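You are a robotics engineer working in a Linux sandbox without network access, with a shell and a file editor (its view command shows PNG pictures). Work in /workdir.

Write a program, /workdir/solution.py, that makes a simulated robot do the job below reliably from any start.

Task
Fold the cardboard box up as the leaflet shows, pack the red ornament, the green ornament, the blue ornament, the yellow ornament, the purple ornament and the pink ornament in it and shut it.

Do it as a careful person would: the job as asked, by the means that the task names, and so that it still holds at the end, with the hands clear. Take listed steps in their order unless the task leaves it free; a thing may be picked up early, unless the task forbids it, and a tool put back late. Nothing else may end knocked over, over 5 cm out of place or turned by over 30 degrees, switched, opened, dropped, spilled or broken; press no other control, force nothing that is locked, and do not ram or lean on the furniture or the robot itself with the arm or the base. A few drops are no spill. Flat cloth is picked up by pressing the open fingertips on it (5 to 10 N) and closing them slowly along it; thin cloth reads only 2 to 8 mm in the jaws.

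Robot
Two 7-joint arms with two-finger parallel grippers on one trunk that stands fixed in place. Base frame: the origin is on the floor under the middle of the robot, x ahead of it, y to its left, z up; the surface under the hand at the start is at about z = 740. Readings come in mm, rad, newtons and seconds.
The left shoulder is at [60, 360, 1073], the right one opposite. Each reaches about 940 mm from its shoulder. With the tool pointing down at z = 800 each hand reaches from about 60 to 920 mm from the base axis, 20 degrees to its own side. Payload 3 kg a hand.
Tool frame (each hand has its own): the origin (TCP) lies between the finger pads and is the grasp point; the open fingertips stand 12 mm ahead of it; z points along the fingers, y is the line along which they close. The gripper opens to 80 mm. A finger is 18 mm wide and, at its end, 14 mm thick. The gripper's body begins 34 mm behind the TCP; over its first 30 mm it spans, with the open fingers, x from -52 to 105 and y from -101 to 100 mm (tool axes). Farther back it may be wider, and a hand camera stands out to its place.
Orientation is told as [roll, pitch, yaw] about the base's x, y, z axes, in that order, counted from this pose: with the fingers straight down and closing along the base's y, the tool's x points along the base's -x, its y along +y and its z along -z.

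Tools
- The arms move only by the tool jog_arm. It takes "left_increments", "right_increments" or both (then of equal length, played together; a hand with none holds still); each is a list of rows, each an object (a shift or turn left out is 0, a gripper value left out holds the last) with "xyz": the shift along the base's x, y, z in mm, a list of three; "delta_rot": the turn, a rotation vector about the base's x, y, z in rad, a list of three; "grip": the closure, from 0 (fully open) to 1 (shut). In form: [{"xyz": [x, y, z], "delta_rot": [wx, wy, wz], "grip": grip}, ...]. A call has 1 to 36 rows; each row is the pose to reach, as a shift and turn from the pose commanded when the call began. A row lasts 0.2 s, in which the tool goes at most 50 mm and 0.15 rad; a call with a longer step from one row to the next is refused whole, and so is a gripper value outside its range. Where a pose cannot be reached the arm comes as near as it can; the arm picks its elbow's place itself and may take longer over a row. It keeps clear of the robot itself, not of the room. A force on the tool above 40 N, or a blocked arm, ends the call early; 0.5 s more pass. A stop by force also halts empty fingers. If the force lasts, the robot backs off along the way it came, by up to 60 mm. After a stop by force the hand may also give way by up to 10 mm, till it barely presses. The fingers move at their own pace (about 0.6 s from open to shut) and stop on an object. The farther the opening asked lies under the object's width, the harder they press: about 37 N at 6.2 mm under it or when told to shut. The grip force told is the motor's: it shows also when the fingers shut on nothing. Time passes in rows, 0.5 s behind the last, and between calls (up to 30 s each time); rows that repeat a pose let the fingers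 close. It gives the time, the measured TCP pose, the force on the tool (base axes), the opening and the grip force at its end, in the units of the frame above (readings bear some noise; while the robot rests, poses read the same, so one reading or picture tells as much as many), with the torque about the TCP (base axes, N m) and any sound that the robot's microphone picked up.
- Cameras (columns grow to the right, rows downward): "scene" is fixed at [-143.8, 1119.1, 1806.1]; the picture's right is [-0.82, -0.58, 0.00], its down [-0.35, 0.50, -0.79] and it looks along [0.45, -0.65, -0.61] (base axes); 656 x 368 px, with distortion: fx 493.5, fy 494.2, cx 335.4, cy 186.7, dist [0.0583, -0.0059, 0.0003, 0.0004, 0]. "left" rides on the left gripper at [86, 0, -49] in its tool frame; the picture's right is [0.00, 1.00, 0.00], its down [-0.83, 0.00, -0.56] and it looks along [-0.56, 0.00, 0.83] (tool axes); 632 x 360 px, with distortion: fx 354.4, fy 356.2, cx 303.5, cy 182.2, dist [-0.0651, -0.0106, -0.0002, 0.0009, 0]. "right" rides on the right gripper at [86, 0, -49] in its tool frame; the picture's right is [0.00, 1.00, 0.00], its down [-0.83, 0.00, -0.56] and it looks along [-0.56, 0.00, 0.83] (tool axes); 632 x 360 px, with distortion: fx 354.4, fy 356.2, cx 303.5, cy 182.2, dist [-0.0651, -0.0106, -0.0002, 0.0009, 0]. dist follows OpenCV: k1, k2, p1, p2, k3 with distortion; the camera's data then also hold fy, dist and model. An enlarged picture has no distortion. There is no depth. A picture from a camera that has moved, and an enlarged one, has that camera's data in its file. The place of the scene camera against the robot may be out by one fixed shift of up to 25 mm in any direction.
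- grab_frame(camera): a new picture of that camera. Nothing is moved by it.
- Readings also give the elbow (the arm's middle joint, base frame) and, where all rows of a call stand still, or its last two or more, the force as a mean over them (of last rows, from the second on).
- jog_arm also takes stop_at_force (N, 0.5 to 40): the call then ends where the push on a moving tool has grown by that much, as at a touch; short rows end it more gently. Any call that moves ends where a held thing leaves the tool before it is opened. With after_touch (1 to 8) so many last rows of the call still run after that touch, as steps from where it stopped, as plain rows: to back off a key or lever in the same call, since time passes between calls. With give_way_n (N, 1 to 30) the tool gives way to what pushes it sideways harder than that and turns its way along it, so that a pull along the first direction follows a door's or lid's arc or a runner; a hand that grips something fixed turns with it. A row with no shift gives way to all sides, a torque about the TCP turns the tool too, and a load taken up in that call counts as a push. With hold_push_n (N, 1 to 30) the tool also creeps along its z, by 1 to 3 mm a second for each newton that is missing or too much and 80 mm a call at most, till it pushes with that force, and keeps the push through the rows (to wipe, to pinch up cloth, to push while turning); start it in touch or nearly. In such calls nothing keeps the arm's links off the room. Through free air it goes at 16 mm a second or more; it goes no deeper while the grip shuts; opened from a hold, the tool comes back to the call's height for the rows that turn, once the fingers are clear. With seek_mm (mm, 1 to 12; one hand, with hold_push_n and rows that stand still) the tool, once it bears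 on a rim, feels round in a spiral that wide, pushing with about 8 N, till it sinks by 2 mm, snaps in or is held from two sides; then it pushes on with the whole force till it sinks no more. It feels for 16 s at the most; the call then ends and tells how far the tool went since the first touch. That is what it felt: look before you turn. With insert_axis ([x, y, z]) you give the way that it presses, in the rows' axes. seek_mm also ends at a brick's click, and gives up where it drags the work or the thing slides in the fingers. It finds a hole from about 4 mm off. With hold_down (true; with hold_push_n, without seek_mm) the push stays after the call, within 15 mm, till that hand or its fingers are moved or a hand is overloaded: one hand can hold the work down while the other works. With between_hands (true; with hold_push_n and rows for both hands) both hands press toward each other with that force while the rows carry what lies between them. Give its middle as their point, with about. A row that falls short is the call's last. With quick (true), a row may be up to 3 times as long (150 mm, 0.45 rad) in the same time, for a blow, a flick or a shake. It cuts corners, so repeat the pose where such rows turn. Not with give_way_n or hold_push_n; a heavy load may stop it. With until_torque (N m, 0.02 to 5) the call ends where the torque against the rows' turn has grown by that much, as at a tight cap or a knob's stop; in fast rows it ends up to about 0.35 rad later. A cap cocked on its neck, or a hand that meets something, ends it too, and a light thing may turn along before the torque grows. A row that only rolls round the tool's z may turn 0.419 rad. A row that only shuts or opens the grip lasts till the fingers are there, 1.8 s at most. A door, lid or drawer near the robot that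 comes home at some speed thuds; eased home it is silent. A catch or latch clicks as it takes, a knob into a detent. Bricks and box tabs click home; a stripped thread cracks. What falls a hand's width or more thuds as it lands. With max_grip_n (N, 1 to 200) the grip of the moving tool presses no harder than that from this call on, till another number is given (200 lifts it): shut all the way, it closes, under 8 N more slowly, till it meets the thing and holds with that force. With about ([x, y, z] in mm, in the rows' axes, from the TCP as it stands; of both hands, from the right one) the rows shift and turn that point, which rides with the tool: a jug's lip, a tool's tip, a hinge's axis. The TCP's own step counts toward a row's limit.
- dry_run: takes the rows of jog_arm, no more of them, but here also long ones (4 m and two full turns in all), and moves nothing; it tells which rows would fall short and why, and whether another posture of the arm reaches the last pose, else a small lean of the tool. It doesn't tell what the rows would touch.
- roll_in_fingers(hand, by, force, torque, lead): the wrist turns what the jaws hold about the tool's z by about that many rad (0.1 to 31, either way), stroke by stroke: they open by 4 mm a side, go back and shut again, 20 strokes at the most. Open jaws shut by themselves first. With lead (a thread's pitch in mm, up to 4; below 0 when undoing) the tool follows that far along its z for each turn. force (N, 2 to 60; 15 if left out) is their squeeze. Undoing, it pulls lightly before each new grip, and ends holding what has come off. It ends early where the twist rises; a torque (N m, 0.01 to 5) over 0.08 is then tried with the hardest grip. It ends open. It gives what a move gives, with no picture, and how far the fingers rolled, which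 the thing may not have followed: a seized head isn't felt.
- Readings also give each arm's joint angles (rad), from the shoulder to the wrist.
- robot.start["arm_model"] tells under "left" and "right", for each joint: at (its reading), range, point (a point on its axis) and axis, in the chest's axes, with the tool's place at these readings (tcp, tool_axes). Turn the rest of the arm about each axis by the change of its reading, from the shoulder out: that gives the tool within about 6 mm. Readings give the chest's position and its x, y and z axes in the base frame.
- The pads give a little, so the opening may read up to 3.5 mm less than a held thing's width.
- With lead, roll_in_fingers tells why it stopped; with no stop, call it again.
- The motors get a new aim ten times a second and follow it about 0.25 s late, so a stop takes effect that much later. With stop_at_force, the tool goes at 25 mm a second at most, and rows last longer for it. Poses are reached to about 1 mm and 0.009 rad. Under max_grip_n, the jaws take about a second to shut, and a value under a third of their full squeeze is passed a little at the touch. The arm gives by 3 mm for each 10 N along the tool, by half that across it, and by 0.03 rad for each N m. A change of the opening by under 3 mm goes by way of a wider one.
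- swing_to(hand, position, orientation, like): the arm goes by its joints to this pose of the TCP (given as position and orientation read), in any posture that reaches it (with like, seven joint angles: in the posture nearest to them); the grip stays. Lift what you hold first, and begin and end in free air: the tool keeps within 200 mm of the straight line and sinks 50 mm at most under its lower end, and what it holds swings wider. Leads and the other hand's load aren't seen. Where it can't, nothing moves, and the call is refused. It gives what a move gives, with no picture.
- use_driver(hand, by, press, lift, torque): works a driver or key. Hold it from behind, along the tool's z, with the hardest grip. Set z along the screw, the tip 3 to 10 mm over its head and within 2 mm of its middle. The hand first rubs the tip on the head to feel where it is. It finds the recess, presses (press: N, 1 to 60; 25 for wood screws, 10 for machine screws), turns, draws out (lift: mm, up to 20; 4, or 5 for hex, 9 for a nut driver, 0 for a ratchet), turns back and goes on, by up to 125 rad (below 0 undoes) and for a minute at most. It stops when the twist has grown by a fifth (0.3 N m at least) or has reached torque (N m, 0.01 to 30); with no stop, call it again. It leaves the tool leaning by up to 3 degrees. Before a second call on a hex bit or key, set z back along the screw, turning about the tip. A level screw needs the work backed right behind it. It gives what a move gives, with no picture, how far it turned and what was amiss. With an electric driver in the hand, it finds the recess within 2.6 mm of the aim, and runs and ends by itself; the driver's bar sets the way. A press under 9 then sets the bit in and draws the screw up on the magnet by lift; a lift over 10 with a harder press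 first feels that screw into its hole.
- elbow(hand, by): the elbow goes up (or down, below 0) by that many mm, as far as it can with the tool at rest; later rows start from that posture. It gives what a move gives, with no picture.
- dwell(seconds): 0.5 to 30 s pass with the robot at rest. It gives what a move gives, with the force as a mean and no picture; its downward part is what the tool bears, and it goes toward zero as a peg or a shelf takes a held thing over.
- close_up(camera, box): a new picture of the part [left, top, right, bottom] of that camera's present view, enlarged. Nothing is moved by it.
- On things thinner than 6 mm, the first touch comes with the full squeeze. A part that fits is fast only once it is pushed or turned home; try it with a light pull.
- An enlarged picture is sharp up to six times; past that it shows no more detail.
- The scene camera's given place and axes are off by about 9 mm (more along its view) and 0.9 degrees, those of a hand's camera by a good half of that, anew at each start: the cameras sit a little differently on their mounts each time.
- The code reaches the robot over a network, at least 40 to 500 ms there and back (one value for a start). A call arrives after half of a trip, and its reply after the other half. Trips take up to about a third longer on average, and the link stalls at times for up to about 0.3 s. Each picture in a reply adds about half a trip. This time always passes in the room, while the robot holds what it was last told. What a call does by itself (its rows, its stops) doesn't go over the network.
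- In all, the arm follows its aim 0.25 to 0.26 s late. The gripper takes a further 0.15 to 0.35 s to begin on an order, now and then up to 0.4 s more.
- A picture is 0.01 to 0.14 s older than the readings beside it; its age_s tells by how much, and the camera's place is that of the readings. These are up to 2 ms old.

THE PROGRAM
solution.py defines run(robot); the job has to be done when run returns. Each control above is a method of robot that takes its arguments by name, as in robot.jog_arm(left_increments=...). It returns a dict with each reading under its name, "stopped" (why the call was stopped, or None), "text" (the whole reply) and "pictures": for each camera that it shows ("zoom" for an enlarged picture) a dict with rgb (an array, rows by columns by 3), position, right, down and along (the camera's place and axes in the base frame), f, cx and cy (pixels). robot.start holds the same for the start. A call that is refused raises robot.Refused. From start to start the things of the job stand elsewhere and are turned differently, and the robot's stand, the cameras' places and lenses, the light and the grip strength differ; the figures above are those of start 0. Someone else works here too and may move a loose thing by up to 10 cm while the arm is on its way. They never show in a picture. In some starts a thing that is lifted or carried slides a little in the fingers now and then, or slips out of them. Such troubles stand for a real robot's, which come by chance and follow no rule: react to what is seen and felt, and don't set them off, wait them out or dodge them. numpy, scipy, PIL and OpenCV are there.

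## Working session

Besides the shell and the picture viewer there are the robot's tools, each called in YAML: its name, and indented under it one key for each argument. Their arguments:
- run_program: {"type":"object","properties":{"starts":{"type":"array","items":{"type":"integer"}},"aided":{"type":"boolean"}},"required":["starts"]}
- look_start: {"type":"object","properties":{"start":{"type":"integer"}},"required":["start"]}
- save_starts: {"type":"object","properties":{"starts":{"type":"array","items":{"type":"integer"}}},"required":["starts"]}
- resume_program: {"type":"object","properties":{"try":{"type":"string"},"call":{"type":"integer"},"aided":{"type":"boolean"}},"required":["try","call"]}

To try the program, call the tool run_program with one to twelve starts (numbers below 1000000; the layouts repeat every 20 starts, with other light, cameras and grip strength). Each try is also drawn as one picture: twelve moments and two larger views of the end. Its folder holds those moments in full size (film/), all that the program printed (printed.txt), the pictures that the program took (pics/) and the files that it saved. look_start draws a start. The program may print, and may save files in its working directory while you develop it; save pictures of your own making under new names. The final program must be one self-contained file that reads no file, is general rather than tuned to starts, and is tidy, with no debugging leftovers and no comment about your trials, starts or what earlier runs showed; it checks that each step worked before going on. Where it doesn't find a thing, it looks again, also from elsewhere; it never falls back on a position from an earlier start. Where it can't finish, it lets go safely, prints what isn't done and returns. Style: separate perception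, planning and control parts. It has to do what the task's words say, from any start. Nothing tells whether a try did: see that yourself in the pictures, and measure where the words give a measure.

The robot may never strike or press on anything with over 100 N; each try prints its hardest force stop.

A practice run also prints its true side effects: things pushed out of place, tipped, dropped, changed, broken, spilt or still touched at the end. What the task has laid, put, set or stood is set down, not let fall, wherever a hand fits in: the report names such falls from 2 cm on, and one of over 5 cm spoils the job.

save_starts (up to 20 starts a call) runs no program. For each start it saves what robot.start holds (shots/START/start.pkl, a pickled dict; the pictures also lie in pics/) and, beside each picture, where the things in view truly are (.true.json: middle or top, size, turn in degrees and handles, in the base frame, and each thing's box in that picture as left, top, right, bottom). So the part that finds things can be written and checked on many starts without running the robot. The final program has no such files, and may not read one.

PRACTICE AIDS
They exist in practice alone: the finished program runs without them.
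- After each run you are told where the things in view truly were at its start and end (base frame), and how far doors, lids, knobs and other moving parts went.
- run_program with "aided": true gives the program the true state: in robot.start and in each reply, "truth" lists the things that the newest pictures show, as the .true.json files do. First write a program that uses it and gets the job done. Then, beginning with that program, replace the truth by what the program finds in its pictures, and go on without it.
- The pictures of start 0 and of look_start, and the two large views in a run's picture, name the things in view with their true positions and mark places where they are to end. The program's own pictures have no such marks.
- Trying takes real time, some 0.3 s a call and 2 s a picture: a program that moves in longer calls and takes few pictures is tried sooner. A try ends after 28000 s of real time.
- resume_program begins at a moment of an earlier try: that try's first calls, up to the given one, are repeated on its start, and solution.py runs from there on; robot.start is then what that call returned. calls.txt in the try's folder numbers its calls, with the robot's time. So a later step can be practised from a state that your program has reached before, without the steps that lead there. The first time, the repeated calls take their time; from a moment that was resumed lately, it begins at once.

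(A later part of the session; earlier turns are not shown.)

run_program:
  starts: [41,43,44,47,49]

```text
start 41: the program ran to its end; ended at 731 s after 363 calls; force stops 1, the hardest at 40 N; side effects: none; picture: runs/079_start41/film.png
truly, at the start (base frame, mm): cardboard box middle [458.0, 119.0, 741.0], turned -102.0 degrees; red ornament middle [376.0, -87.0, 754.0], turned -87.0 degrees; cardboard box inside top [460.0, 119.0, 743.0], turned -102.0 degrees; green ornament middle [380.0, -162.0, 754.0], turned -70.0 degrees; blue ornament middle [452.0, -83.0, 754.0], turned -53.0 degrees; yellow ornament middle [456.0, -159.0, 754.0], turned -36.0 degrees; purple ornament middle [528.0, -79.0, 754.0], turned -19.0 degrees; pink ornament middle [532.0, -155.0, 754.0], turned -2.0 degrees; blue t-shirt middle [427.0, -360.0, 766.0]; drying board middle [454.0, -121.0, 743.0], turned -87.0 degrees; folded red t-shirt middle [663.0, -322.0, 770.0], turned -89.0 degrees; grey tray middle [418.0, -360.0, 760.0], turned 90.0 degrees; folded red t-shirt middle [658.0, -318.0, 750.0], turned -91.0 degrees; cardboard box left lid wing middle [649.0, 178.0, 741.0], turned to 0.0 degrees (shut 90.0, open 0.0); cardboard box left back ear middle [566.0, 205.0, 741.0], turned to 0.0 degrees (shut 90.0, open 0.0); cardboard box lid middle [626.0, 84.0, 741.0], turned to 0.0 degrees (shut 90.0, open 0.0)
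truly, at the end (base frame, mm): cardboard box inside top [502.0, 114.0, 743.0], turned -89.0 degrees; cardboard box right lid wing middle [504.0, 32.0, 765.0], turned to 87.4 degrees (shut 90.0, open 0.0); cardboard box left lid wing middle [501.0, 197.0, 765.0], turned to 87.5 degrees (shut 90.0, open 0.0); cardboard box right side middle [502.0, 28.0, 761.0], turned to 91.2 degrees (shut 90.0, open 0.0); cardboard box left side middle [499.0, 200.0, 761.0], turned to 91.5 degrees (shut 90.0, open 0.0); cardboard box lid middle [505.0, 114.0, 779.0], turned to 90.3 degrees (shut 90.0, open 0.0); cardboard box wall top middle [434.0, 113.0, 781.0], turned to 81.2 degrees (shut 90.0, open 0.0); cardboard box back wall middle [569.0, 115.0, 761.0], turned to 90.6 degrees (shut 90.0, open 0.0); cardboard box lid flap middle [441.0, 113.0, 763.0], turned to 90.0 degrees (shut 90.0, open 0.0); cardboard box inner wall middle [438.0, 113.0, 762.0], turned to 97.6 degrees (shut 90.0, open 0.0); cardboard box front wall middle [431.0, 113.0, 761.0], turned to 89.3 degrees (shut 90.0, open 0.0); green t-shirt middle [451.0, 385.0, 766.0]; drying board middle [454.0, -121.0, 743.0], turned -87.0 degrees; cream tray middle [460.0, 385.0, 760.0], turned -90.0 degrees; box leaflet middle [834.0, 15.0, 873.0], turned -90.0 degrees; folded red t-shirt middle [658.0, -318.0, 750.0], turned -91.0 degrees
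truly, parts that move: cardboard box left lid wing turns from 90 (shut) to 0 (open) degrees: 0 at the start, 0 to 109.6 on the way, 87.5 at the end; cardboard box left back ear turns from 90 (shut) to 0 (open) degrees: 0 at the start, -70.3 to 164.6 on the way, 96.2 at the end; cardboard box lid turns from 90 (shut) to 0 (open) degrees: 0 at the start, 0 to 90.3 on the way, 90.3 at the end; cardboard box right back ear turns from 90 (shut) to 0 (open) degrees: 0 at the start, -70.2 to 165.6 on the way, 96.7 at the end; cardboard box right lid wing turns from 90 (shut) to 0 (open) degrees: 0 at the start, -0.3 to 101.2 on the way, 87.4 at the end; cardboard box right side turns from 90 (shut) to 0 (open) degrees: 0 at the start, 0 to 160 on the way, 91.2 at the end; cardboard box left front ear turns from 90 (shut) to 0 (open) degrees: 0 at the start, -69.9 to 154.2 on the way, 89.5 at the end; cardboard box left side turns from 90 (shut) to 0 (open) degrees: 0 at the start, 0 to 160.1 on the way, 91.5 at the end
Try 1: the arm was stopped: stopped in row 10 (left hand): the force on the tool passed its limit at 40 N (the readings are from after the stop); the commanded pose is now the measured one.
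The box is folded, packed and shut.

start 43: the program ran to its end; ended at 675 s after 377 calls; force stops 0; side effects: none; picture: runs/079_start43/film.png
truly, at the start (base frame, mm): cardboard box middle [524.0, 150.0, 741.0], turned -96.0 degrees; red ornament middle [423.0, -48.0, 754.0], turned -90.0 degrees; cardboard box inside top [525.0, 150.0, 743.0], turned -96.0 degrees; green ornament middle [423.0, -124.0, 754.0], turned -73.0 degrees; blue ornament middle [499.0, -48.0, 754.0], turned -56.0 degrees; yellow ornament middle [499.0, -124.0, 754.0], turned -39.0 degrees; purple ornament middle [575.0, -48.0, 754.0], turned -22.0 degrees; pink ornament middle [575.0, -124.0, 754.0], turned -5.0 degrees; blue t-shirt middle [477.0, -310.0, 766.0]; grey tray middle [468.0, -310.0, 760.0], turned 90.0 degrees; cardboard box back wall middle [612.0, 140.0, 741.0], turned to 0.0 degrees (shut 90.0, open 0.0); cardboard box left back ear middle [623.0, 245.0, 741.0], turned to 0.0 degrees (shut 90.0, open 0.0); cardboard box left lid wing middle [708.0, 226.0, 742.0], turned to 0.0 degrees (shut 90.0, open 0.0); cardboard box lid middle [695.0, 131.0, 742.0], turned to 0.0 degrees (shut 90.0, open 0.0); drying board middle [499.0, -86.0, 743.0], turned -90.0 degrees; cardboard box left side middle [536.0, 256.0, 741.0], turned to 0.0 degrees (shut 90.0, open 0.0)
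truly, at the end (base frame, mm): cardboard box inside top [507.0, 153.0, 743.0], turned -88.0 degrees; cardboard box left lid wing middle [505.0, 236.0, 765.0], turned to 87.5 degrees (shut 90.0, open 0.0); cardboard box right lid wing middle [510.0, 70.0, 765.0], turned to 87.3 degrees (shut 90.0, open 0.0); cardboard box left side middle [503.0, 239.0, 761.0], turned to 91.4 degrees (shut 90.0, open 0.0); cardboard box right side middle [508.0, 67.0, 761.0], turned to 90.5 degrees (shut 90.0, open 0.0); cardboard box lid middle [510.0, 153.0, 779.0], turned to 90.6 degrees (shut 90.0, open 0.0); cardboard box wall top middle [439.0, 151.0, 781.0], turned to 81.6 degrees (shut 90.0, open 0.0); cardboard box back wall middle [574.0, 155.0, 761.0], turned to 90.4 degrees (shut 90.0, open 0.0); cardboard box lid flap middle [446.0, 151.0, 763.0], turned to 89.7 degrees (shut 90.0, open 0.0); cardboard box inner wall middle [443.0, 151.0, 762.0], turned to 97.3 degrees (shut 90.0, open 0.0); drying board middle [499.0, -86.0, 743.0], turned -90.0 degrees; green t-shirt middle [501.0, 434.0, 766.0]; cardboard box front wall middle [436.0, 151.0, 761.0], turned to 89.3 degrees (shut 90.0, open 0.0); cream tray middle [510.0, 435.0, 760.0], turned -90.0 degrees; box leaflet middle [889.0, 76.0, 873.0], turned -90.0 degrees; folded red t-shirt middle [713.0, -272.0, 770.0], turned -89.0 degrees
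truly, parts that move: cardboard box back wall turns from 90 (shut) to 0 (open) degrees: 0 at the start, -0.1 to 90.9 on the way, 90.4 at the end; cardboard box left back ear turns from 90 (shut) to 0 (open) degrees: 0 at the start, -70.8 to 164.3 on the way, 95.8 at the end; cardboard box left lid wing turns from 90 (shut) to 0 (open) degrees: 0 at the start, 0 to 106.9 on the way, 87.5 at the end; cardboard box lid turns from 90 (shut) to 0 (open) degrees: 0 at the start, 0 to 90.6 on the way, 90.6 at the end; cardboard box left side turns from 90 (shut) to 0 (open) degrees: 0 at the start, 0 to 160.3 on the way, 91.4 at the end; cardboard box right side turns from 90 (shut) to 0 (open) degrees: 0 at the start, 0 to 155.2 on the way, 90.5 at the end; cardboard box right back ear turns from 90 (shut) to 0 (open) degrees: 0 at the start, -53.2 to 165.2 on the way, 96.1 at the end; cardboard box right front ear turns from 90 (shut) to 0 (open) degrees: -0 at the start, -52.7 to 156.9 on the way, 89.5 at the end
Try 1: the tabs did not click home.
The box is folded, packed and shut.

start 44: the program ran to its end; ended at 612 s after 366 calls; force stops 1, the hardest at 40 N; side effects: none; picture: runs/079_start44/film.png
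truly, at the start (base frame, mm): cardboard box middle [391.0, 154.0, 741.0], turned -82.0 degrees; red ornament middle [364.0, -40.0, 754.0], turned -84.0 degrees; cardboard box inside top [392.0, 155.0, 743.0], turned -82.0 degrees; green ornament middle [372.0, -116.0, 754.0], turned -67.0 degrees; blue ornament middle [439.0, -32.0, 754.0], turned -50.0 degrees; yellow ornament middle [448.0, -107.0, 754.0], turned -33.0 degrees; purple ornament middle [515.0, -23.0, 754.0], turned -16.0 degrees; pink ornament middle [523.0, -99.0, 754.0], turned 1.0 degrees; folded red t-shirt middle [613.0, -272.0, 770.0], turned -89.0 degrees; folded red t-shirt middle [607.0, -268.0, 750.0], turned -91.0 degrees; cardboard box left lid wing middle [550.0, 274.0, 741.0], turned to 0.0 degrees (shut 90.0, open 0.0); cardboard box lid middle [561.0, 178.0, 741.0], turned to 0.0 degrees (shut 90.0, open 0.0); cardboard box lid flap middle [640.0, 190.0, 741.0], turned to 0.0 degrees (shut 90.0, open 0.0); cardboard box left back ear middle [463.0, 272.0, 741.0], turned to 0.0 degrees (shut 90.0, open 0.0); cardboard box back wall middle [479.0, 167.0, 741.0], turned to -0.0 degrees (shut 90.0, open 0.0); blue t-shirt middle [377.0, -310.0, 766.0]
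truly, at the end (base frame, mm): cardboard box inside top [461.0, 160.0, 743.0], turned -88.0 degrees; cardboard box left lid wing middle [459.0, 242.0, 765.0], turned to 87.4 degrees (shut 90.0, open 0.0); cardboard box right lid wing middle [465.0, 77.0, 765.0], turned to 87.2 degrees (shut 90.0, open 0.0); cardboard box left side middle [456.0, 246.0, 761.0], turned to 91.2 degrees (shut 90.0, open 0.0); cardboard box right side middle [462.0, 73.0, 761.0], turned to 90.2 degrees (shut 90.0, open 0.0); cardboard box lid middle [464.0, 160.0, 779.0], turned to 90.9 degrees (shut 90.0, open 0.0); cardboard box wall top middle [393.0, 157.0, 781.0], turned to 82.2 degrees (shut 90.0, open 0.0); cardboard box back wall middle [528.0, 162.0, 761.0], turned to 89.9 degrees (shut 90.0, open 0.0); drying board middle [444.0, -70.0, 743.0], turned -84.0 degrees; cardboard box lid flap middle [400.0, 158.0, 763.0], turned to 89.2 degrees (shut 90.0, open 0.0); cardboard box inner wall middle [397.0, 157.0, 762.0], turned to 96.7 degrees (shut 90.0, open 0.0); cardboard box front wall middle [390.0, 157.0, 761.0], turned to 89.3 degrees (shut 90.0, open 0.0); green t-shirt middle [401.0, 434.0, 766.0]; cream tray middle [410.0, 435.0, 760.0], turned -90.0 degrees; box leaflet middle [789.0, 79.0, 873.0], turned -89.0 degrees; folded red t-shirt middle [613.0, -272.0, 770.0], turned -89.0 degrees
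truly, parts that move: cardboard box left lid wing turns from 90 (shut) to 0 (open) degrees: 0 at the start, 0 to 106.4 on the way, 87.4 at the end; cardboard box lid turns from 90 (shut) to 0 (open) degrees: 0 at the start, 0 to 90.9 on the way, 90.9 at the end; cardboard box lid flap turns from 90 (shut) to 0 (open) degrees: 0 at the start, 0 to 104.5 on the way, 89.2 at the end; cardboard box left back ear turns from 90 (shut) to 0 (open) degrees: 0 at the start, -69.6 to 163 on the way, 94.5 at the end; cardboard box back wall turns from 90 (shut) to 0 (open) degrees: -0 at the start, -0 to 90.8 on the way, 89.9 at the end; cardboard box front wall turns from 90 (shut) to 0 (open) degrees: -0 at the start, -0 to 90.9 on the way, 89.3 at the end; cardboard box wall top turns from 90 (shut) to 0 (open) degrees: -0 at the start, -0.9 to 98.8 on the way, 82.2 at the end; cardboard box inner wall turns from 90 (shut) to 0 (open) degrees: 0 at the start, -0.5 to 109.4 on the way, 96.7 at the end
Try 1: the arm was stopped: stopped in row 13 (left hand): the force on the tool passed its limit at 40 N (the readings are from after the stop); the commanded pose is now the measured one.
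The box is folded, packed and shut.

start 47: the program ran to its end; ended at 577 s after 353 calls; force stops 1, the hardest at 40 N; side effects: none; picture: runs/079_start47/film.png
truly, at the start (base frame, mm): cardboard box middle [459.0, 135.0, 741.0], turned -80.0 degrees; red ornament middle [410.0, -44.0, 754.0], turned -83.0 degrees; cardboard box inside top [461.0, 135.0, 743.0], turned -80.0 degrees; green ornament middle [419.0, -119.0, 754.0], turned -66.0 degrees; blue ornament middle [485.0, -35.0, 754.0], turned -49.0 degrees; yellow ornament middle [494.0, -110.0, 754.0], turned -32.0 degrees; purple ornament middle [561.0, -26.0, 754.0], turned -15.0 degrees; pink ornament middle [570.0, -102.0, 754.0], turned 2.0 degrees; blue t-shirt middle [427.0, -310.0, 766.0]; folded red t-shirt middle [663.0, -272.0, 770.0], turned -89.0 degrees; grey tray middle [418.0, -310.0, 760.0], turned 90.0 degrees; folded red t-shirt middle [657.0, -268.0, 750.0], turned -91.0 degrees; cardboard box lid middle [628.0, 165.0, 741.0], turned to 0.0 degrees (shut 90.0, open 0.0); cardboard box back wall middle [546.0, 151.0, 741.0], turned to -0.0 degrees (shut 90.0, open 0.0); cardboard box left lid wing middle [614.0, 261.0, 741.0], turned to 0.0 degrees (shut 90.0, open 0.0); cardboard box left back ear middle [527.0, 255.0, 741.0], turned to 0.0 degrees (shut 90.0, open 0.0)
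truly, at the end (base frame, mm): cardboard box inside top [498.0, 159.0, 743.0], turned -89.0 degrees; cardboard box right lid wing middle [500.0, 77.0, 764.0], turned to 87.2 degrees (shut 90.0, open 0.0); cardboard box left lid wing middle [497.0, 242.0, 764.0], turned to 87.4 degrees (shut 90.0, open 0.0); cardboard box right side middle [498.0, 73.0, 761.0], turned to 90.0 degrees (shut 90.0, open 0.0); cardboard box left side middle [495.0, 245.0, 761.0], turned to 91.2 degrees (shut 90.0, open 0.0); cardboard box lid middle [501.0, 159.0, 779.0], turned to 90.9 degrees (shut 90.0, open 0.0); cardboard box wall top middle [430.0, 158.0, 781.0], turned to 82.0 degrees (shut 90.0, open 0.0); cardboard box back wall middle [565.0, 161.0, 761.0], turned to 90.5 degrees (shut 90.0, open 0.0); drying board middle [490.0, -73.0, 743.0], turned -83.0 degrees; cardboard box lid flap middle [437.0, 158.0, 762.0], turned to 89.4 degrees (shut 90.0, open 0.0); cardboard box inner wall middle [434.0, 158.0, 762.0], turned to 96.8 degrees (shut 90.0, open 0.0); cardboard box front wall middle [427.0, 158.0, 761.0], turned to 89.3 degrees (shut 90.0, open 0.0); green t-shirt middle [451.0, 434.0, 766.0]; cream tray middle [460.0, 435.0, 760.0], turned -90.0 degrees; box leaflet middle [834.0, 65.0, 873.0], turned -90.0 degrees; folded red t-shirt middle [663.0, -272.0, 770.0], turned -89.0 degrees
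truly, parts that move: cardboard box lid turns from 90 (shut) to 0 (open) degrees: 0 at the start, 0 to 90.9 on the way, 90.9 at the end; cardboard box back wall turns from 90 (shut) to 0 (open) degrees: -0 at the start, -0 to 90.9 on the way, 90.5 at the end; cardboard box left lid wing turns from 90 (shut) to 0 (open) degrees: 0 at the start, -0.2 to 109.6 on the way, 87.4 at the end; cardboard box left back ear turns from 90 (shut) to 0 (open) degrees: 0 at the start, -70.6 to 164.4 on the way, 95.4 at the end; cardboard box right side turns from 90 (shut) to 0 (open) degrees: 0 at the start, 0 to 156.3 on the way, 90 at the end; cardboard box inner wall turns from 90 (shut) to 0 (open) degrees: 0 at the start, -0.5 to 100.1 on the way, 96.8 at the end; cardboard box wall top turns from 90 (shut) to 0 (open) degrees: -0 at the start, -0.8 to 98.4 on the way, 82 at the end; cardboard box right front ear turns from 90 (shut) to 0 (open) degrees: 0 at the start, -56 to 156.4 on the way, 89.5 at the end
Try 1: the arm was stopped: stopped in row 25 (left hand): the force on the tool passed its limit at 40 N (the readings are from after the stop); the commanded pose is now the measured one.
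The box is folded, packed and shut.

start 49: the program ran to its end; ended at 359 s after 221 calls; force stops 0; side effects: none; picture: runs/079_start49/film.png
truly, at the start (base frame, mm): cardboard box middle [432.0, 150.0, 741.0], turned -78.0 degrees; red ornament middle [419.0, -43.0, 754.0], turned -91.0 degrees; cardboard box inside top [433.0, 150.0, 743.0], turned -78.0 degrees; green ornament middle [418.0, -119.0, 754.0], turned -74.0 degrees; blue ornament middle [495.0, -44.0, 754.0], turned -57.0 degrees; yellow ornament middle [494.0, -120.0, 754.0], turned -40.0 degrees; purple ornament middle [571.0, -45.0, 754.0], turned -23.0 degrees; pink ornament middle [570.0, -121.0, 754.0], turned -6.0 degrees; cardboard box lid flap middle [678.0, 201.0, 741.0], turned to 0.0 degrees (shut 90.0, open 0.0); cardboard box lid middle [600.0, 185.0, 741.0], turned to 0.0 degrees (shut 90.0, open 0.0); cardboard box left lid wing middle [583.0, 280.0, 741.0], turned to 0.0 degrees (shut 90.0, open 0.0); cardboard box right lid wing middle [622.0, 91.0, 741.0], turned to 0.0 degrees (shut 90.0, open 0.0); cardboard box back wall middle [519.0, 168.0, 741.0], turned to -0.0 degrees (shut 90.0, open 0.0); box leaflet middle [834.0, 65.0, 873.0], turned -90.0 degrees; cardboard box left back ear middle [496.0, 271.0, 741.0], turned to 0.0 degrees (shut 90.0, open 0.0); blue t-shirt middle [427.0, -310.0, 766.0]
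truly, at the end (base frame, mm): cardboard box middle [492.0, 26.0, 759.0], turned -58.0 degrees; red ornament middle [419.0, -43.0, 754.0], turned -91.0 degrees; cardboard box inside top [493.0, 27.0, 760.0], turned -58.0 degrees; green ornament middle [418.0, -119.0, 754.0], turned -74.0 degrees; yellow ornament middle [494.0, -120.0, 754.0], turned -40.0 degrees; purple ornament middle [571.0, -45.0, 754.0], turned -23.0 degrees; pink ornament middle [570.0, -121.0, 754.0], turned -6.0 degrees; cardboard box inner wall middle [419.0, -15.0, 814.0], turned to 71.0 degrees (shut 90.0, open 0.0); cardboard box right side middle [538.0, -45.0, 785.0], turned to 90.5 degrees (shut 90.0, open 0.0); cardboard box right front ear middle [469.0, -59.0, 786.0], turned to 89.3 degrees (shut 90.0, open 0.0); cardboard box wall top middle [410.0, -21.0, 796.0], turned to 5.1 degrees (shut 90.0, open 0.0); cardboard box right back ear middle [616.0, -10.0, 782.0], turned to -30.7 degrees (shut 90.0, open 0.0); cardboard box front wall middle [423.0, -15.0, 778.0], turned to 50.5 degrees (shut 90.0, open 0.0); cardboard box left back ear middle [512.0, 155.0, 767.0], turned to -31.1 degrees (shut 90.0, open 0.0); cardboard box back wall middle [567.0, 73.0, 755.0], turned to -0.0 degrees (shut 90.0, open 0.0); cardboard box left front ear middle [403.0, 46.0, 776.0], turned to 89.0 degrees (shut 90.0, open 0.0)
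truly, parts that move: cardboard box lid flap turns from 90 (shut) to 0 (open) degrees: 0 at the start, 0 to 0 on the way, 0 at the end; cardboard box lid turns from 90 (shut) to 0 (open) degrees: 0 at the start, -0.2 to 0.3 on the way, -0 at the end; cardboard box left lid wing turns from 90 (shut) to 0 (open) degrees: 0 at the start, 0 to 0.3 on the way, 0.3 at the end; cardboard box right lid wing turns from 90 (shut) to 0 (open) degrees: 0 at the start, 0 to 0.2 on the way, 0.2 at the end; cardboard box back wall turns from 90 (shut) to 0 (open) degrees: -0 at the start, -0.3 to 6.1 on the way, -0 at the end; cardboard box left back ear turns from 90 (shut) to 0 (open) degrees: 0 at the start, -67.6 to 0.6 on the way, -31.1 at the end; cardboard box inner wall turns from 90 (shut) to 0 (open) degrees: 0 at the start, -0.5 to 118.5 on the way, 71 at the end; cardboard box wall top turns from 90 (shut) to 0 (open) degrees: -0 at the start, -31.9 to 98.7 on the way, 5.1 at the end
Try 1: the tabs did not click home.
Try 2: the tabs are stuck on the floor.
Try 3: the tabs are stuck on the floor.
Try 4: the tabs are stuck on the floor.
Try 5: the box is not in sight.
Could not roll the front wall over: it went wrong 5 times.
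Not done: roll the front wall over, fold the left back ear in, fold the right back ear in, raise the back wall, fold the right wing, fold the left wing, fold the flap, pack the ornaments, put the wings in, tuck the flap in, shut the lid.
```

```bash
cd /workdir; cp solution.py sol_079.py; ls runs/079_start49 | head; for s in 41 44 47; do echo == $s; grep -n -i -B3 "limit\|stopped" runs/079_start$s/calls.txt | cut -c1-220 | head -12; done; sed -n 1,5p runs/079_start49/calls.txt | cut -c1-300; cat dev/chk.py | head -80
```

```text
calls.txt
film
film.png
pics
printed.txt
solution.py
== 41
== 44
== 47
1 2.6 s jog_arm
2 2.7 s grab_frame
3 5.2 s jog_arm
4 5.3 s grab_frame
5 5.5 s grab_frame
"""offline check of fold estimates against the truth"""
exec(open('/workdir/dev/off.py').read())
def tname(n): return 'cardboard box ' + n.replace(' wing', ' lid wing').replace('flap', 'lid flap')
def states(L):
    S={}; T={}
    for n,tag,name,kw,d in L:
        for t in d.get('truth') or []: T[t['name']]=t
        if 'cardboard box' in T:
            t=T['cardboard box']; S[n]=Box(Frame(*t['centre'][:2],t['yaw']+90),{k:T[tname(k)]['now'] for k in NAMES if tname(k) in T})
    return S
def prepare(run):
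    L=load(run); cams={h:Camera() for h in HANDS}; Vs=views_of(L,cams); S=states(L)
    fit_box(Vs[:5],S[Vs[4].n],cameras=list(cams.values()))
    return L,{v.n:v for v in Vs},S
def prepare2(run):
    """views by call, true states, and the program's own states"""
    L=load(run); ST=pickle.load(open(glob.glob(f'/workdir/runs/{run}*/states.pkl')[0],'rb')); cams={h:Camera() for h in HANDS}
    for h in HANDS: cams[h].mount,cams[h].white=ST[-1][1]['cams'][h]
    return L,{v.n:v for v in views_of(L,cams)},states(L),{n:Box(Frame(*s['frame']),s['folds']) for n,s in ST}
def wire(v,box,z=1):
    im=cv2.resize(np.clip(v.rgb*1.2,0,255).astype(np.uint8),None,fx=z,fy=z,interpolation=cv2.INTER_CUBIC)
    m,f,rim=projected_edges(v,box); px=v.project(m); ok=v.contains(px)&(v.meets(px,box)[1]>np.linalg.norm(m-v.eye()[0],axis=1)-6)
    for p in px[ok]: cv2.circle(im,tuple(((p+.5)*z*16-8).astype(int)),12,(0,255,255),-1,cv2.LINE_AA,4)
    return im
def dump(run,a,b,hands='lr'):
    L=load(run); S=states(L)
    for n,tag,name,kw,d in L[a:b+1]:
        if name=='grab_frame': continue
        F=S[n].frame; o=''
        for h in HANDS:
            if h[0] in hands:
                p=rpose(d,h); o+=' | %s %s o%.1f F%s'%(h[0],np.round(F.to_local(p.position+TIP*p.axes[:,2]),1),p.opening,np.round(vec(*d[h+'_wrist_force'])@F.axes).astype(int))
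        T=' '.join(''.join(w[0] for w in t['name'].split()[2:])+'%.0f'%t['now'] for t in d.get('truth') or [] if 'now' in t and abs(t['now'])>.6)
        print(n,name[:3],''.join(k[0]+str(len(v)) for k,v in kw.items() if 'incr' in k),o,T,(d.get('stopped') or '')[:50])
def moves(run,key,tol=2,a=0,b=9999):
    """calls at which a thing is first seen at a new place"""
    last=None
    for n,tag,name,kw,d in load(run)[a:b+1]:
        for t in d.get('truth') or []:
            if t['name']==key:
                c=vec(*t['centre'])
                if last is None or np.abs(c-last[1]).max()>tol: print(key,'%s->%d'%(last and seen,n),tag,c,'tilt',t.get('tilt')); last=(n,c)
                seen=n
```

```bash
cd /workdir; cat src/30_planning.py
```

```text
# ======================================================================================
# Planning: hand paths in the box frame.  They are laid out for the left hand; mirrored()
# gives the right hand's.
# ======================================================================================

MIRROR = np.diag([1.0, -1.0, 1.0])


def mirrored(hand, path):
    if hand == 'left':
        return list(path)
    return [Pose(MIRROR @ p.position, MIRROR @ p.axes @ MIRROR, p.opening) for p in path]


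def across(path):
    """The right hand's path that puts its fingers where the left hand's would be."""
    return mirrored('right', [pose._replace(axes=pose.axes * (-1, -1, 1)) for pose in path])


def upright(yaw=-90.0, lean=0.0, pitch=0.0):
    """Tool axes with the fingers down; the wrist leans to the left and pitches to the front."""
    return turn(V, -pitch) @ turn(U, -lean) @ turn(W, yaw) @ TOOL_DOWN


def touching(at, axes, opening, point=(0, 0, 0)):
    """The pose that brings a point of the tool to a place."""
    return Pose(vec(*at) - axes @ vec(*point), axes, opening)


def shifted(pose, u=0.0, v=0.0, w=0.0, opening=None):
    return Pose(pose.position + vec(u, v, w), pose.axes, pose.opening if opening is None else opening)


def descent(pose):
    """The way down to a pose, slow enough at its end to touch softly."""
    return [shifted(pose, w=w) for w in (30, 14, 9, 6, 4.8, 3.6, 2.4, 1.2, 0)]


# ---- Looking

def watch_pose(u=20.0, v=125.0, w=235.0):
    """Above and beside the box, with the hand camera looking across it."""
    return Pose(vec(u, v, w), upright(), OPEN)


def low_pass_pose():
    """From here a hand can reach across under the other arm."""
    return Pose(vec(-110, 100, 110), upright(), SHUT)


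def lid_watch_pose():
    """High enough to show the raised lid clear of the fingers."""
    return watch_pose(55, 85, 300)


def survey_pose(eye, aim):
    """Puts the hand camera at the eye, looking ahead and down at the aim's u."""
    pitch = math.degrees(math.atan2(aim - eye[0], eye[2])) - CAMERA_SLANT
    return touching(eye, upright(0, 0, pitch), OPEN, CAMERA_PLACE)


# ---- Where to work

LEFT_REACHES_EAR = 448.0                        # nearer than this x, the left arm would fold up too far


def working_x(near, far, box):
    """Where the box has room on the table as far as it is folded, and is well within both arms' reach."""
    front = 90 if box.folds['inner wall'] > 45 else 170
    back = 277 if box.folds['back wall'] < 30 else 232
    return min(max(495, near + front), far - back)


def lane_middle(y, right, left):
    """The y that leaves the fingers room on both sides of the blank."""
    margin = min(160, (left - right) / 2)
    return min(max(y, right + margin), left - margin)


def slide_frames(start, goal):
    """Squares the box up in its lane, then moves it along."""
    squared = Frame(start.origin[0], goal.origin[1], goal.angle)
    frames = []
    for a, b in ((start, squared), (squared, goal)):
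        count = math.ceil(max(np.linalg.norm(b.origin - a.origin) / 8, abs(b.angle - a.angle) / 2.5))
        frames += [a.towards(b, (k + 1) / count) for k in range(count)]
    return frames


# ---- Holding

# Open fingertips that press the card down, out of the other hand's way; jaws across the double front wall.
GRASPS = {'base': Pose(vec(88, 58, 16), upright(lean=8), OPEN), 'lid': Pose(vec(215, 0, 16), upright(0), OPEN),
          'corner': Pose(vec(-66, 58, 27), upright(), SHUT), 'wall': Pose(vec(-66, 25, 27), upright(), SHUT)}


def tipped(pose, angle):
    """The pose that goes along when the box is tipped up about its front edge."""
    tip, edge = turn(V, -angle), vec(-70, 0, 0)
    return Pose(edge + tip @ (pose.position - edge), tip @ pose.axes, pose.opening)


# ---- The sides

SQUEEZE = 2.5                                   # the arms give by about this much when they push on a side


def side_pose(v, w, lean=0.0):
    return touching((0, v, w), upright(lean=lean), 48, (-HALF_FINGER, 0, TIP))


def drag_pose():
    """Fingertips that bear lightly on the flat side."""
    return side_pose(106, 0.4, -8)


def side_landing():
    return side_pose(129.5, -1, -8)


def side_lift_path():
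    """The finger's face squeezes against the edge of the side, which rises with it."""
    def lifted(angle):
        radius = np.interp(angle, [12, 16, 25, 30, 45], [31.5, 32.5, 32.5, 34.5, 35.5])
        height = (radius + (SIDE_HEIGHT - radius) * max(0, 1 - angle / 60)) * sin(angle)
        return side_pose(HALF_WIDTH + radius * cos(angle), height, -8 * max(0, 1 - angle / 60))

    return ([side_pose(v, 0, -8) for v in (*np.linspace(128, 118, 9), 118, 118)]
            + [lifted(a) for a in (4, 8, 12, 12, 16, 20, 25, 25, *range(28, 65, 4))]
            + [side_pose(107, 44), side_pose(117, 44), side_pose(128, 50)])


def side_push(angle):
    """The fingertip on the outer face of the side, 7 mm from its edge.  Up to upright it squeezes a little."""
    if angle < 90:
        return side_pose(HALF_WIDTH + SIDE_HEIGHT * cos(angle) + PLY * sin(angle) - SQUEEZE,
                         max(1, PLY + SIDE_HEIGHT * sin(angle) - 7), -8 * cos(angle))
    radius = SIDE_HEIGHT - 7
    return side_pose(HALF_WIDTH + radius * cos(angle) + PLY * sin(angle), PLY + radius * sin(angle) - PLY * cos(angle))


def side_approach(pose):
    """Comes down beside a side and moves in on it."""
    return [shifted(pose, v=10, w=w) for w in (70, 45, 25, 10, 4, 0)] + [shifted(pose, v=v) for v in (7, 5, 3, 1.5, 0)]


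def side_stop(angle):
    """Where a finger keeps the blank from sliding: at the edge of a low side, at the foot of a high one."""
    return side_push(angle - 2) if angle < 50 else side_pose(HALF_WIDTH + PLY - SQUEEZE, 5, -12)


def side_raise_path(angle):
    start = min(angle, 85) - 2
    return [side_push(a) for a in (*np.linspace(start, 89, math.ceil((89 - start) / 7) + 1), *range(96, 129, 8))]


def side_leave_paths(stop):
    """The pusher's and the stop's way off the sides."""
    back = [side_push(a) for a in np.linspace(150, 65, 7)]
    return back + [side_pose(106, 70)], [stop] * len(back) + [shifted(stop, v=10), shifted(stop, v=10, w=60)]


def side_nudge_paths():
    """Sets a side upright again that its front ear has dragged outward."""
    def at(v, w):
        return touching((-45, v, w), upright(), SHUT, (-HALF_FINGER, 0, TIP))

    return [at(108, 60), at(108, 22), at(98, 22), at(90, 22), at(86.5, 22)], [at(100, 22), at(100, 70)]


# ---- The ears

def ear_push(end, angle, w=13.0):
    """Shut fingers on the outer face of the front (end -1) or back (end 1) ear."""
    if angle < 0:
        at, face = vec(end * 96, 89.4 - 47 * sin(angle), w), 1
    else:
        if angle <= 90:
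            radius, face = np.interp(angle, [0, 30, 55, 90], [32, 36, 42, 38.6]), 1
        else:
            radius, face = np.interp(angle, [90, 110, 160], [20.6, 19.5, 28]), -1
        at = (vec(end * EAR_HINGE, 88, w) + radius * vec(end * cos(angle), -sin(angle), 0)
              + PLY * vec(end * sin(angle), cos(angle), 0))
    away = vec(end * max(sin(angle), 0), max(cos(angle), 0), 0)
    axes = Rotation.from_rotvec(np.cross(W, away) * math.radians(10)).as_matrix() @ upright()
    return touching(at, axes, SHUT, (-HALF_FINGER * face, -end * FINGER, TIP))


def ear_paths(end):
    """Folds the ear far in, so that it springs back square; then the way off it."""
    come = [shifted(ear_push(end, -45), u=-end * u, w=w) for u, w in ((60, 60), (45, 20), (25, 5), (0, 0))]
    over = [ear_push(end, a) for a in (-30, -15, *np.linspace(0, 160, 15))]
    return come + over, [ear_push(end, a) for a in np.linspace(145, 75, 4)] + [ear_push(end, 75, 55)]


# ---- The front wall and the inner wall that is rolled over it

LATCH_OPENING = 28.0


def strip_pose(u, w, pitch, opening=44.0, outside=False):
    """The tip of the rear finger, by its outer face or its pad, at the front strip."""
    point = (0, opening / 2 + FINGER * outside, TIP)
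    return touching((u, 12, w), upright(pitch=pitch), opening, point)


def strip_edge(angle, radius, pitch=-3.0):
    return strip_pose(-HALF_LENGTH - radius * cos(angle), radius * sin(angle), pitch, outside=True)


def strip_face(wall, bend, radius, pitch=30.0, outside=False):
    """On the outer face of the inner wall, which is bent so far from the front wall."""
    top = min(max(bend - 11, bend / 2), 85)
    point = (vec(-HALF_LENGTH, 0, PLY) + WALL_HEIGHT * heading(180 - wall) + WALL_TOP * heading(180 - wall - top)
             + radius * heading(180 - wall - bend) + PLY * heading(270 - wall - bend))
    return strip_pose(point[0], point[2], pitch, outside=outside)


def strip_leave_path():
    return [strip_pose(-135, 72, 0, outside=True), strip_pose(-170, 72, 0, outside=True)]


def wall_roll_path(wall, bend):
    """Goes under the lifted strip, pushes it upright and bends the inner wall over the ears.

    A strip that has curled up in an earlier try is pushed from above instead.
    """
    over = [strip_face(*at) for at in ((91, 64, 29), (91, 68, 30), (91, 68, 30), (88, 76, 30), (88, 84, 30), (88, 92, 30),
                                       (88, 92, 30), (88, 98, 30), (88, 104, 30), (88, 104, 30), (88, 113, 30, 27),
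                                       (88, 122, 30, 23)) if at[1] >= min(bend, 104)]
    if bend > 50:
        first = strip_face(wall, min(bend, 104), 26)
        return [shifted(first, u=-15, w=20)] + [strip_face(a, min(bend, 104), 27) for a in np.linspace(wall, 84, 5)] + over
    return ([strip_pose(-165, w, 2, outside=True) for w in (72, 35, 20, 12)]
            + [strip_edge(a, 78, a / 2) for a in range(8, 61, 6)]
            + [strip_face(*at, outside=True) for at in ((65, 10, 32), (75, 10, 32), *[(84, 10, 32)] * 3, (90, 18, 32),
                                                        *[(91, 30, 32)] * 2, (91, 45, 34), *[(91, 58, 38)] * 2)]
            + over)


def inner_wall_path():
    """With the front pad behind the front wall, the rear fingertip swings the inner wall down to the floor."""
    return ([strip_face(88, 122, 30, 23)._replace(opening=LATCH_OPENING)] * 2
            + [strip_pose(*at, LATCH_OPENING) for at in ((-44, 21, 11), (-43.5, 17.5, 0), (-43.5, 17.5, 0))])


def latch_paths(w):
    """The fingertip low on the inner wall; then jaws that shut slightly upward, so that the tabs slide over the floor."""
    return [strip_pose(-47.5, w, -8, LATCH_OPENING)], [latch_pose(-62, w + 0.5, -8)]


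def latch_pose(u=-66.0, w=13.0, pitch=0.0, opening=SHUT):
    return strip_pose(u, w, pitch, opening)


# ---- The back wall, the wings and the flap

# The opening and the jaws' shift as they shut on a panel that leans on the outer one.
CLOSING_IN = ((OPEN, 30), (OPEN, 30), (48, 20), (20, 6), (SHUT, 0))


def lid_point(wall, lid, along, inward=0.0):
    """A point of the lid's middle line for these angles of the back wall and the lid."""
    return (vec(HALF_LENGTH, 0, PLY) + WALL_HEIGHT * heading(wall)
            + along * heading(wall + lid) + inward * heading(wall + lid + 90))


def wing_lift(wall, lid, lean=25.0, tip=0.0):
    """Slanted fingers under the edge of the flat wing, with the box tipped so far."""
    at = tipped(Pose(lid_point(wall, lid, 90, -PLY) + 113 * V, TOOL_DOWN, SHUT), tip).position
    return touching(at, upright(lean=lean), SHUT, (-HALF_FINGER, -FINGER, -TIP))


def back_wall_paths():
    """The holder tips the box, the lifter reaches under the lid; pairs of their paths, then the lifter's own two."""
    held, under = GRASPS['wall'], wing_lift(0, 0, tip=16)
    tipping = [held, tipped(held, 16)], [shifted(under, v=35, w=30), shifted(under, v=35, w=-14)]
    reach = [shifted(under, v=v, w=-14) for v in (24, 12, 0)] + [shifted(under, w=-7), under, under]
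    tips, walls = np.linspace(14, 0, 6), np.linspace(5, 35, 6)
    lowering = ([tipped(held, tip) for tip in [16] * len(reach) + list(tips)],
                reach + [wing_lift(a, min(0.6 * a, 9), tip=tip) for tip, a in zip(tips, walls)])
    up = [wing_lift(a, 9, np.interp(a, [35, 60], [25, 35])) for a in range(42, 91, 7)] + [wing_lift(91, 14, 35)]
    off = shifted(wing_lift(42, 0), v=40)
    down = [wing_lift(*at, 35) for at in ((80, 8), (70, 5), (60, 2), (50, 0), (42, 0))] + [off, shifted(off, w=70)]
    return tipping, lowering, up, down


def wing_grip(wall, lid, wing, opening, radius=22.0, inward=0.0, facing=None):
    """Jaws on the wing, coming slantwise from its front end."""
    angle = wall + lid if facing is None else facing
    along = heading(angle)
    out = V * cos(wing) + heading(angle + 90) * sin(wing)
    z, x = -along * cos(35) - out * sin(35), out * cos(35) - along * sin(35)
    at = lid_point(wall, lid, 98, inward) + LID_HALF_WIDTH * V + radius * out
    return Pose(at, np.stack([x, np.cross(z, x), z], 1), opening)


def wing_paths(wall, lid, top=100.0):
    """Grips the wing; folds it; lets it spring back in the jaws and leaves it."""
    rest = 0.52 * top
    grip = ([wing_grip(wall, lid, 0, OPEN, radius, 10, 65) for radius in (75, 22)]
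            + [wing_grip(65, 5, 0, opening, 22, inward) for opening, inward in CLOSING_IN])
    fold = [wing_grip(65, 5, a, SHUT) for a in np.linspace(7, top, 14)]
    leave = ([wing_grip(back, 5, a, SHUT) for back, a in zip(np.linspace(62, 46, 6), np.linspace(top - 8, rest, 6))]
             + [wing_grip(46, 5, rest, 20)] * 3 + [wing_grip(46, 5, rest, 20, 70)])
    return grip, fold, leave


def flap_grip(wall, flap, opening, radius=19.0, inward=0.0, v=52.0):
    """Jaws on the flap, coming from its free edge."""
    angle = wall + 5 + flap
    at = lid_point(wall, 5, LID_LENGTH) + radius * heading(angle) + inward * heading(angle + 90) + v * V
    return Pose(at, upright(pitch=angle - 90), opening)


def flap_paths(wall, lid, top=105.0):
    """Grips the flap; folds it; lets it spring back in the jaws and leaves it."""
    rest, start = 0.52 * top, wall + lid - 4
    grip = ([flap_grip(start, 60 - start, OPEN, 75, 8, 75), flap_grip(start, 60 - start, OPEN, 19, 8),
             flap_grip(55, 7, OPEN, 19, 25)] + [flap_grip(62, 0, opening, 19, inward) for opening, inward in CLOSING_IN])
    fold = [flap_grip(np.interp(a, [0, 40, top], [62, 60, 40]), a, SHUT) for a in np.linspace(7, top, 15)]
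    leave = ([flap_grip(44, a, SHUT) for a in np.linspace(top - 8, rest, 6)]
             + [flap_grip(44, rest, 20)] * 3 + [flap_grip(44, rest, 20, 70)])
    return grip, fold, leave


# ---- Packing.  These poses are the right hand's own, not mirrored.

FLOOR = 2 * PLY
GRIP_DEPTH = 9.0                                # how far the fingertips reach down an ornament
PICK_OPENING, PUT_OPENING = 60.0, 45.5
CARRY_LEVEL = 64.0                              # of the face, which takes the ornament just over the walls
PACKING_ROOM = vec((-30, -55), (38, 55))        # for the ornaments' middles, clear of the flap and the wings

# u, v and the hand's yaw, in an order that leaves the fingers room beside each ornament.
SLOTS = ((1, -9, -20), (38, 19, 30), (38, -38, -35), (8, 55, 88), (-30, 27, -5), (-11, -55, 66))


# From where the right hand looks for ornaments: beside the box, over it, then farther afield.
SEARCH_PLACES = ((0, 300), (0, 30), (0, 170), (-150, 200), (150, 300), (0, 430), (-150, 30), (0, -100))


def in_box(face):
    return abs(face[0]) < HALF_LENGTH - 10 and abs(face[1]) < HALF_WIDTH - 10


def well_packed(face):
    """Whether an ornament lies where the wings and the flap can pass it."""
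    return face[0] > PACKING_ROOM[0, 0] - 4 and abs(face[1]) < PACKING_ROOM[1, 1] + 4


def ornament_grip(face, yaw, opening):
    """Jaws round the ornament whose face has its middle there."""
    return Pose(face + (TIP - GRIP_DEPTH) * W, upright(yaw), opening)


def at_level(pose, level):
    """The grip, raised or lowered till the face is at that level."""
    return shifted(pose, w=level + TIP - GRIP_DEPTH - pose.position[2])


def carry_path(start, end):
    """From one grip's place to above another's, low and clear of the raised lid."""
    outer = max(start.position[1], end.position[1], key=abs)
    gate = Pose(vec(0, np.clip(outer, -150, 150), 0), end.axes, start.opening)
    return [at_level(pose, CARRY_LEVEL)._replace(opening=start.opening) for pose in (start, gate, end)]


def obstacles(box, faces):
    """Points on the card and on the rims of those ornaments, in the box frame."""
    rim = ORNAMENT_RADIUS * vec(*[(cos(a), sin(a), 0) for a in range(0, 360, 10)])
    return np.concatenate([box.frame.to_local(box.locate(CARD_PANEL, CARD_POINT))] + [face + rim for face in faces])


def pick_pose(box, face, others):
    """The grip on an ornament that keeps the hand clear of the box and of the other ornaments."""
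    points = obstacles(box, others)

    def merit(choice):
        yaw, opening = choice
        return min(clearance(ornament_grip(face, *choice), points), 8) + opening / 5 - abs(yaw - 45) / 90

    return ornament_grip(face, *max(product(range(-75, 106, 15), (PICK_OPENING, 50)), key=merit))


def put_pose(box, packed):
    """Where the next ornament goes: in or near its slot, else wherever there is room, else on top of another one."""
    points = obstacles(box, packed)

    def room(u, v, yaw, level=FLOOR):
        face = vec(u, v, level + ORNAMENT_HEIGHT)
        gaps = [np.linalg.norm((face - other)[:2]) - 2 * ORNAMENT_RADIUS for other in packed if other[2] > level + 6]
        pose = ornament_grip(face, yaw, PUT_OPENING)
        return min(clearance(pose, points), *gaps, 4), pose

    def best(choices):
        return max((room(*choice) for choice in choices), key=lambda found: round(found[0]))

    u, v, yaw = next((slot for slot in SLOTS if all(np.linalg.norm(slot[:2] - face[:2]) > 15 for face in packed)))
    yaws = range(-75, 91, 15)
    near = [(*np.clip((u + du, v + dv), *PACKING_ROOM), yaw + dyaw) for dyaw, du, dv in product((0, -8, 8), *[(0, -2, 2)] * 2)]
    anywhere = product(*np.linspace(*PACKING_ROOM, 12).T, yaws)
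    on_top = [(*np.clip(face[:2], *PACKING_ROOM), yaw, FLOOR + ORNAMENT_HEIGHT) for face in packed for yaw in yaws]
    for choices in (near, anywhere, on_top):
        spare, pose = best(choices)
        if spare >= 1.5:
            return pose
    raise Trouble('there is no room for it in the box')


# ---- Shutting the lid

def flap_point(wall, lid, direction, radius):
    """A point on the outer face of the flap, which points that way."""
    return lid_point(wall, lid, LID_LENGTH) + radius * heading(direction) + PLY * heading(direction - 90)


def lid_push(wall, lid, lean=0.0, pitch=0.0, v=35.0, radius=9.0):
    """The inner finger on the flap's root, where its push bears down on the box."""
    at = flap_point(wall, lid, min(wall + lid + 60, 180 + pitch), radius) + v * V
    return touching(at, upright(-180, lean, pitch), OPEN, (-HALF_FINGER, OPEN / 2, TIP))


def lid_straddle(lid, v):
    """As lid_push, with the outer finger beside the left wing at v.  It sinks with the wing that it swings in."""
    lean, pitch, radius = (np.interp(lid, [38, 74], span) for span in ((26, 21), (0, 12), (9, 2)))
    lean -= np.interp(v, [80, 100], [0, 7])
    return lid_push(90, lid, lean, pitch, v - OPEN * cos(lean), radius)


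def wing_push(lid, v):
    """Shut fingers beside the wing."""
    axes = upright(lean=20, pitch=np.interp(lid, [38, 74], [-20, 12]))
    return touching(lid_point(90, lid, 97, np.interp(v, [80, 100], [17, 12])) + v * V, axes, SHUT, (-HALF_FINGER, 0, TIP))


def front_stop():
    return touching((-HALF_LENGTH - PLY, 0, 25), upright(0, 0, 20), OPEN, (-HALF_FINGER, 0, TIP))


def back_stop():
    return touching((HALF_LENGTH + PLY, 0, 35), upright(-180, 0, -18), OPEN, (-HALF_FINGER, 0, TIP))


def flap_push(lid, flap, opening=30.0):
    """The front finger's pad on the flap, and the rear finger's tip just over the lid."""
    at = flap_point(90, lid, 90 + lid + flap, 16) + 10 * V
    return touching(at, upright(pitch=20), opening, (0, -opening / 2, TIP))


def lid_press(lid):
    return touching(lid_point(90, lid, 116, -PLY), upright(0, 0, 12), OPEN, (HALF_FINGER, 0, TIP))


def lid_raise_paths(wall, lid):
    """The pusher's and the stop's way to the box; then the pusher's, which brings the lid half over."""
    come = ([shifted(lid_push(wall, lid), u=15, w=w) for w in (70, 30, 10, 0)],
            [shifted(front_stop(), u=-15, w=w) for w in (85, 30, 5)] + [shifted(front_stop(), u=-1)])
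    stages = [(*at, 0) for at in zip(np.linspace(wall, 82, 7), np.linspace(0, 6, 7))]
    stages += [(88, 8, 0), (90, 13, 0), (90, 13, 0), (90, 19, 4), (90, 24, 8), (90, 29, 12), (90, 34, 16), (90, 38, 19)]
    return come, [lid_push(raised, np.clip(lid, bent, 38), lean) for raised, bent, lean in stages]


def stop_to_wing_path():
    return [shifted(front_stop(), u=-15), shifted(front_stop(), u=-40, w=35), Pose(vec(-110, 110, 110), upright(-45), SHUT),
            Pose(vec(-50, 150, 120), upright(), SHUT), wing_push(38, 112)]


def wings_in_paths():
    """Pairs of paths: both hands squeeze the wings; lower the lid by them; and let go."""
    def both(places):
        return [lid_straddle(*at) for at in places], [wing_push(*at) for at in places]

    squeeze = both([(38, v) for v in (104, 98, 92, 87, 83, 80, 78, 76, 76, 77)])
    lower = both([(42, 77), (46, 77), (50, 77), (55, 78), (60, 79), (65, 80), (70, 80), (74, 80)])
    straddler, pusher = ([shifted(path[-1], v=v) for v in (4, 10, 10)] for path in lower)
    leave = (straddler + [shifted(straddler[-1], w=w) for w in (5, 10, 20, 30, 50)],
             pusher + [shifted(pusher[-1], v=v) for v in (5, 10, 20, 30, 35)])
    return squeeze, lower, leave


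def flap_tuck_paths(lid):
    """The stop's and the pusher's way to the box; then the pusher's, which puts the flap behind the front wall."""
    first = flap_push(lid, 54)
    come = ([Pose(vec(100, 60, 150), back_stop().axes, OPEN), shifted(back_stop(), u=6, w=55), shifted(back_stop(), u=6),
             back_stop()],
            [Pose(vec(-120, 60, 150), first.axes, first.opening), shifted(first, u=-18, w=40), shifted(first, u=-16, w=12),
             shifted(first, u=-10, w=3)])
    bend = ([shifted(first, u=-5, w=1), first] + [flap_push(lid, a) for a in (65, 75, 85, 85)]
            + [shifted(flap_push(lid, 95), u=3)] + [shifted(flap_push(lid, 103), u=5)] * 3)
    last = flap_push(80.5, 103)
    lower = [shifted(flap_push(a, 103), u=5) for a in (*np.linspace(lid, 80.5, 5)[1:], 80.5)]
    return come, bend + lower + [shifted(last, u=-2), shifted(last, u=-10, w=3), shifted(last, u=-14, w=30)]


def back_stop_leave_path():
    return [shifted(back_stop(), u=10), shifted(back_stop(), u=15, w=55), Pose(vec(100, 200, 180), upright(-120), OPEN)]


def lid_shut_paths():
    """Presses the lid home; then the way off it."""
    return ([shifted(lid_press(79), w=15)] + [lid_press(lid) for lid in (79, 82, 85, 88, 90, 91)],
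            [shifted(lid_press(90), w=w) for w in (10, 60)])
```

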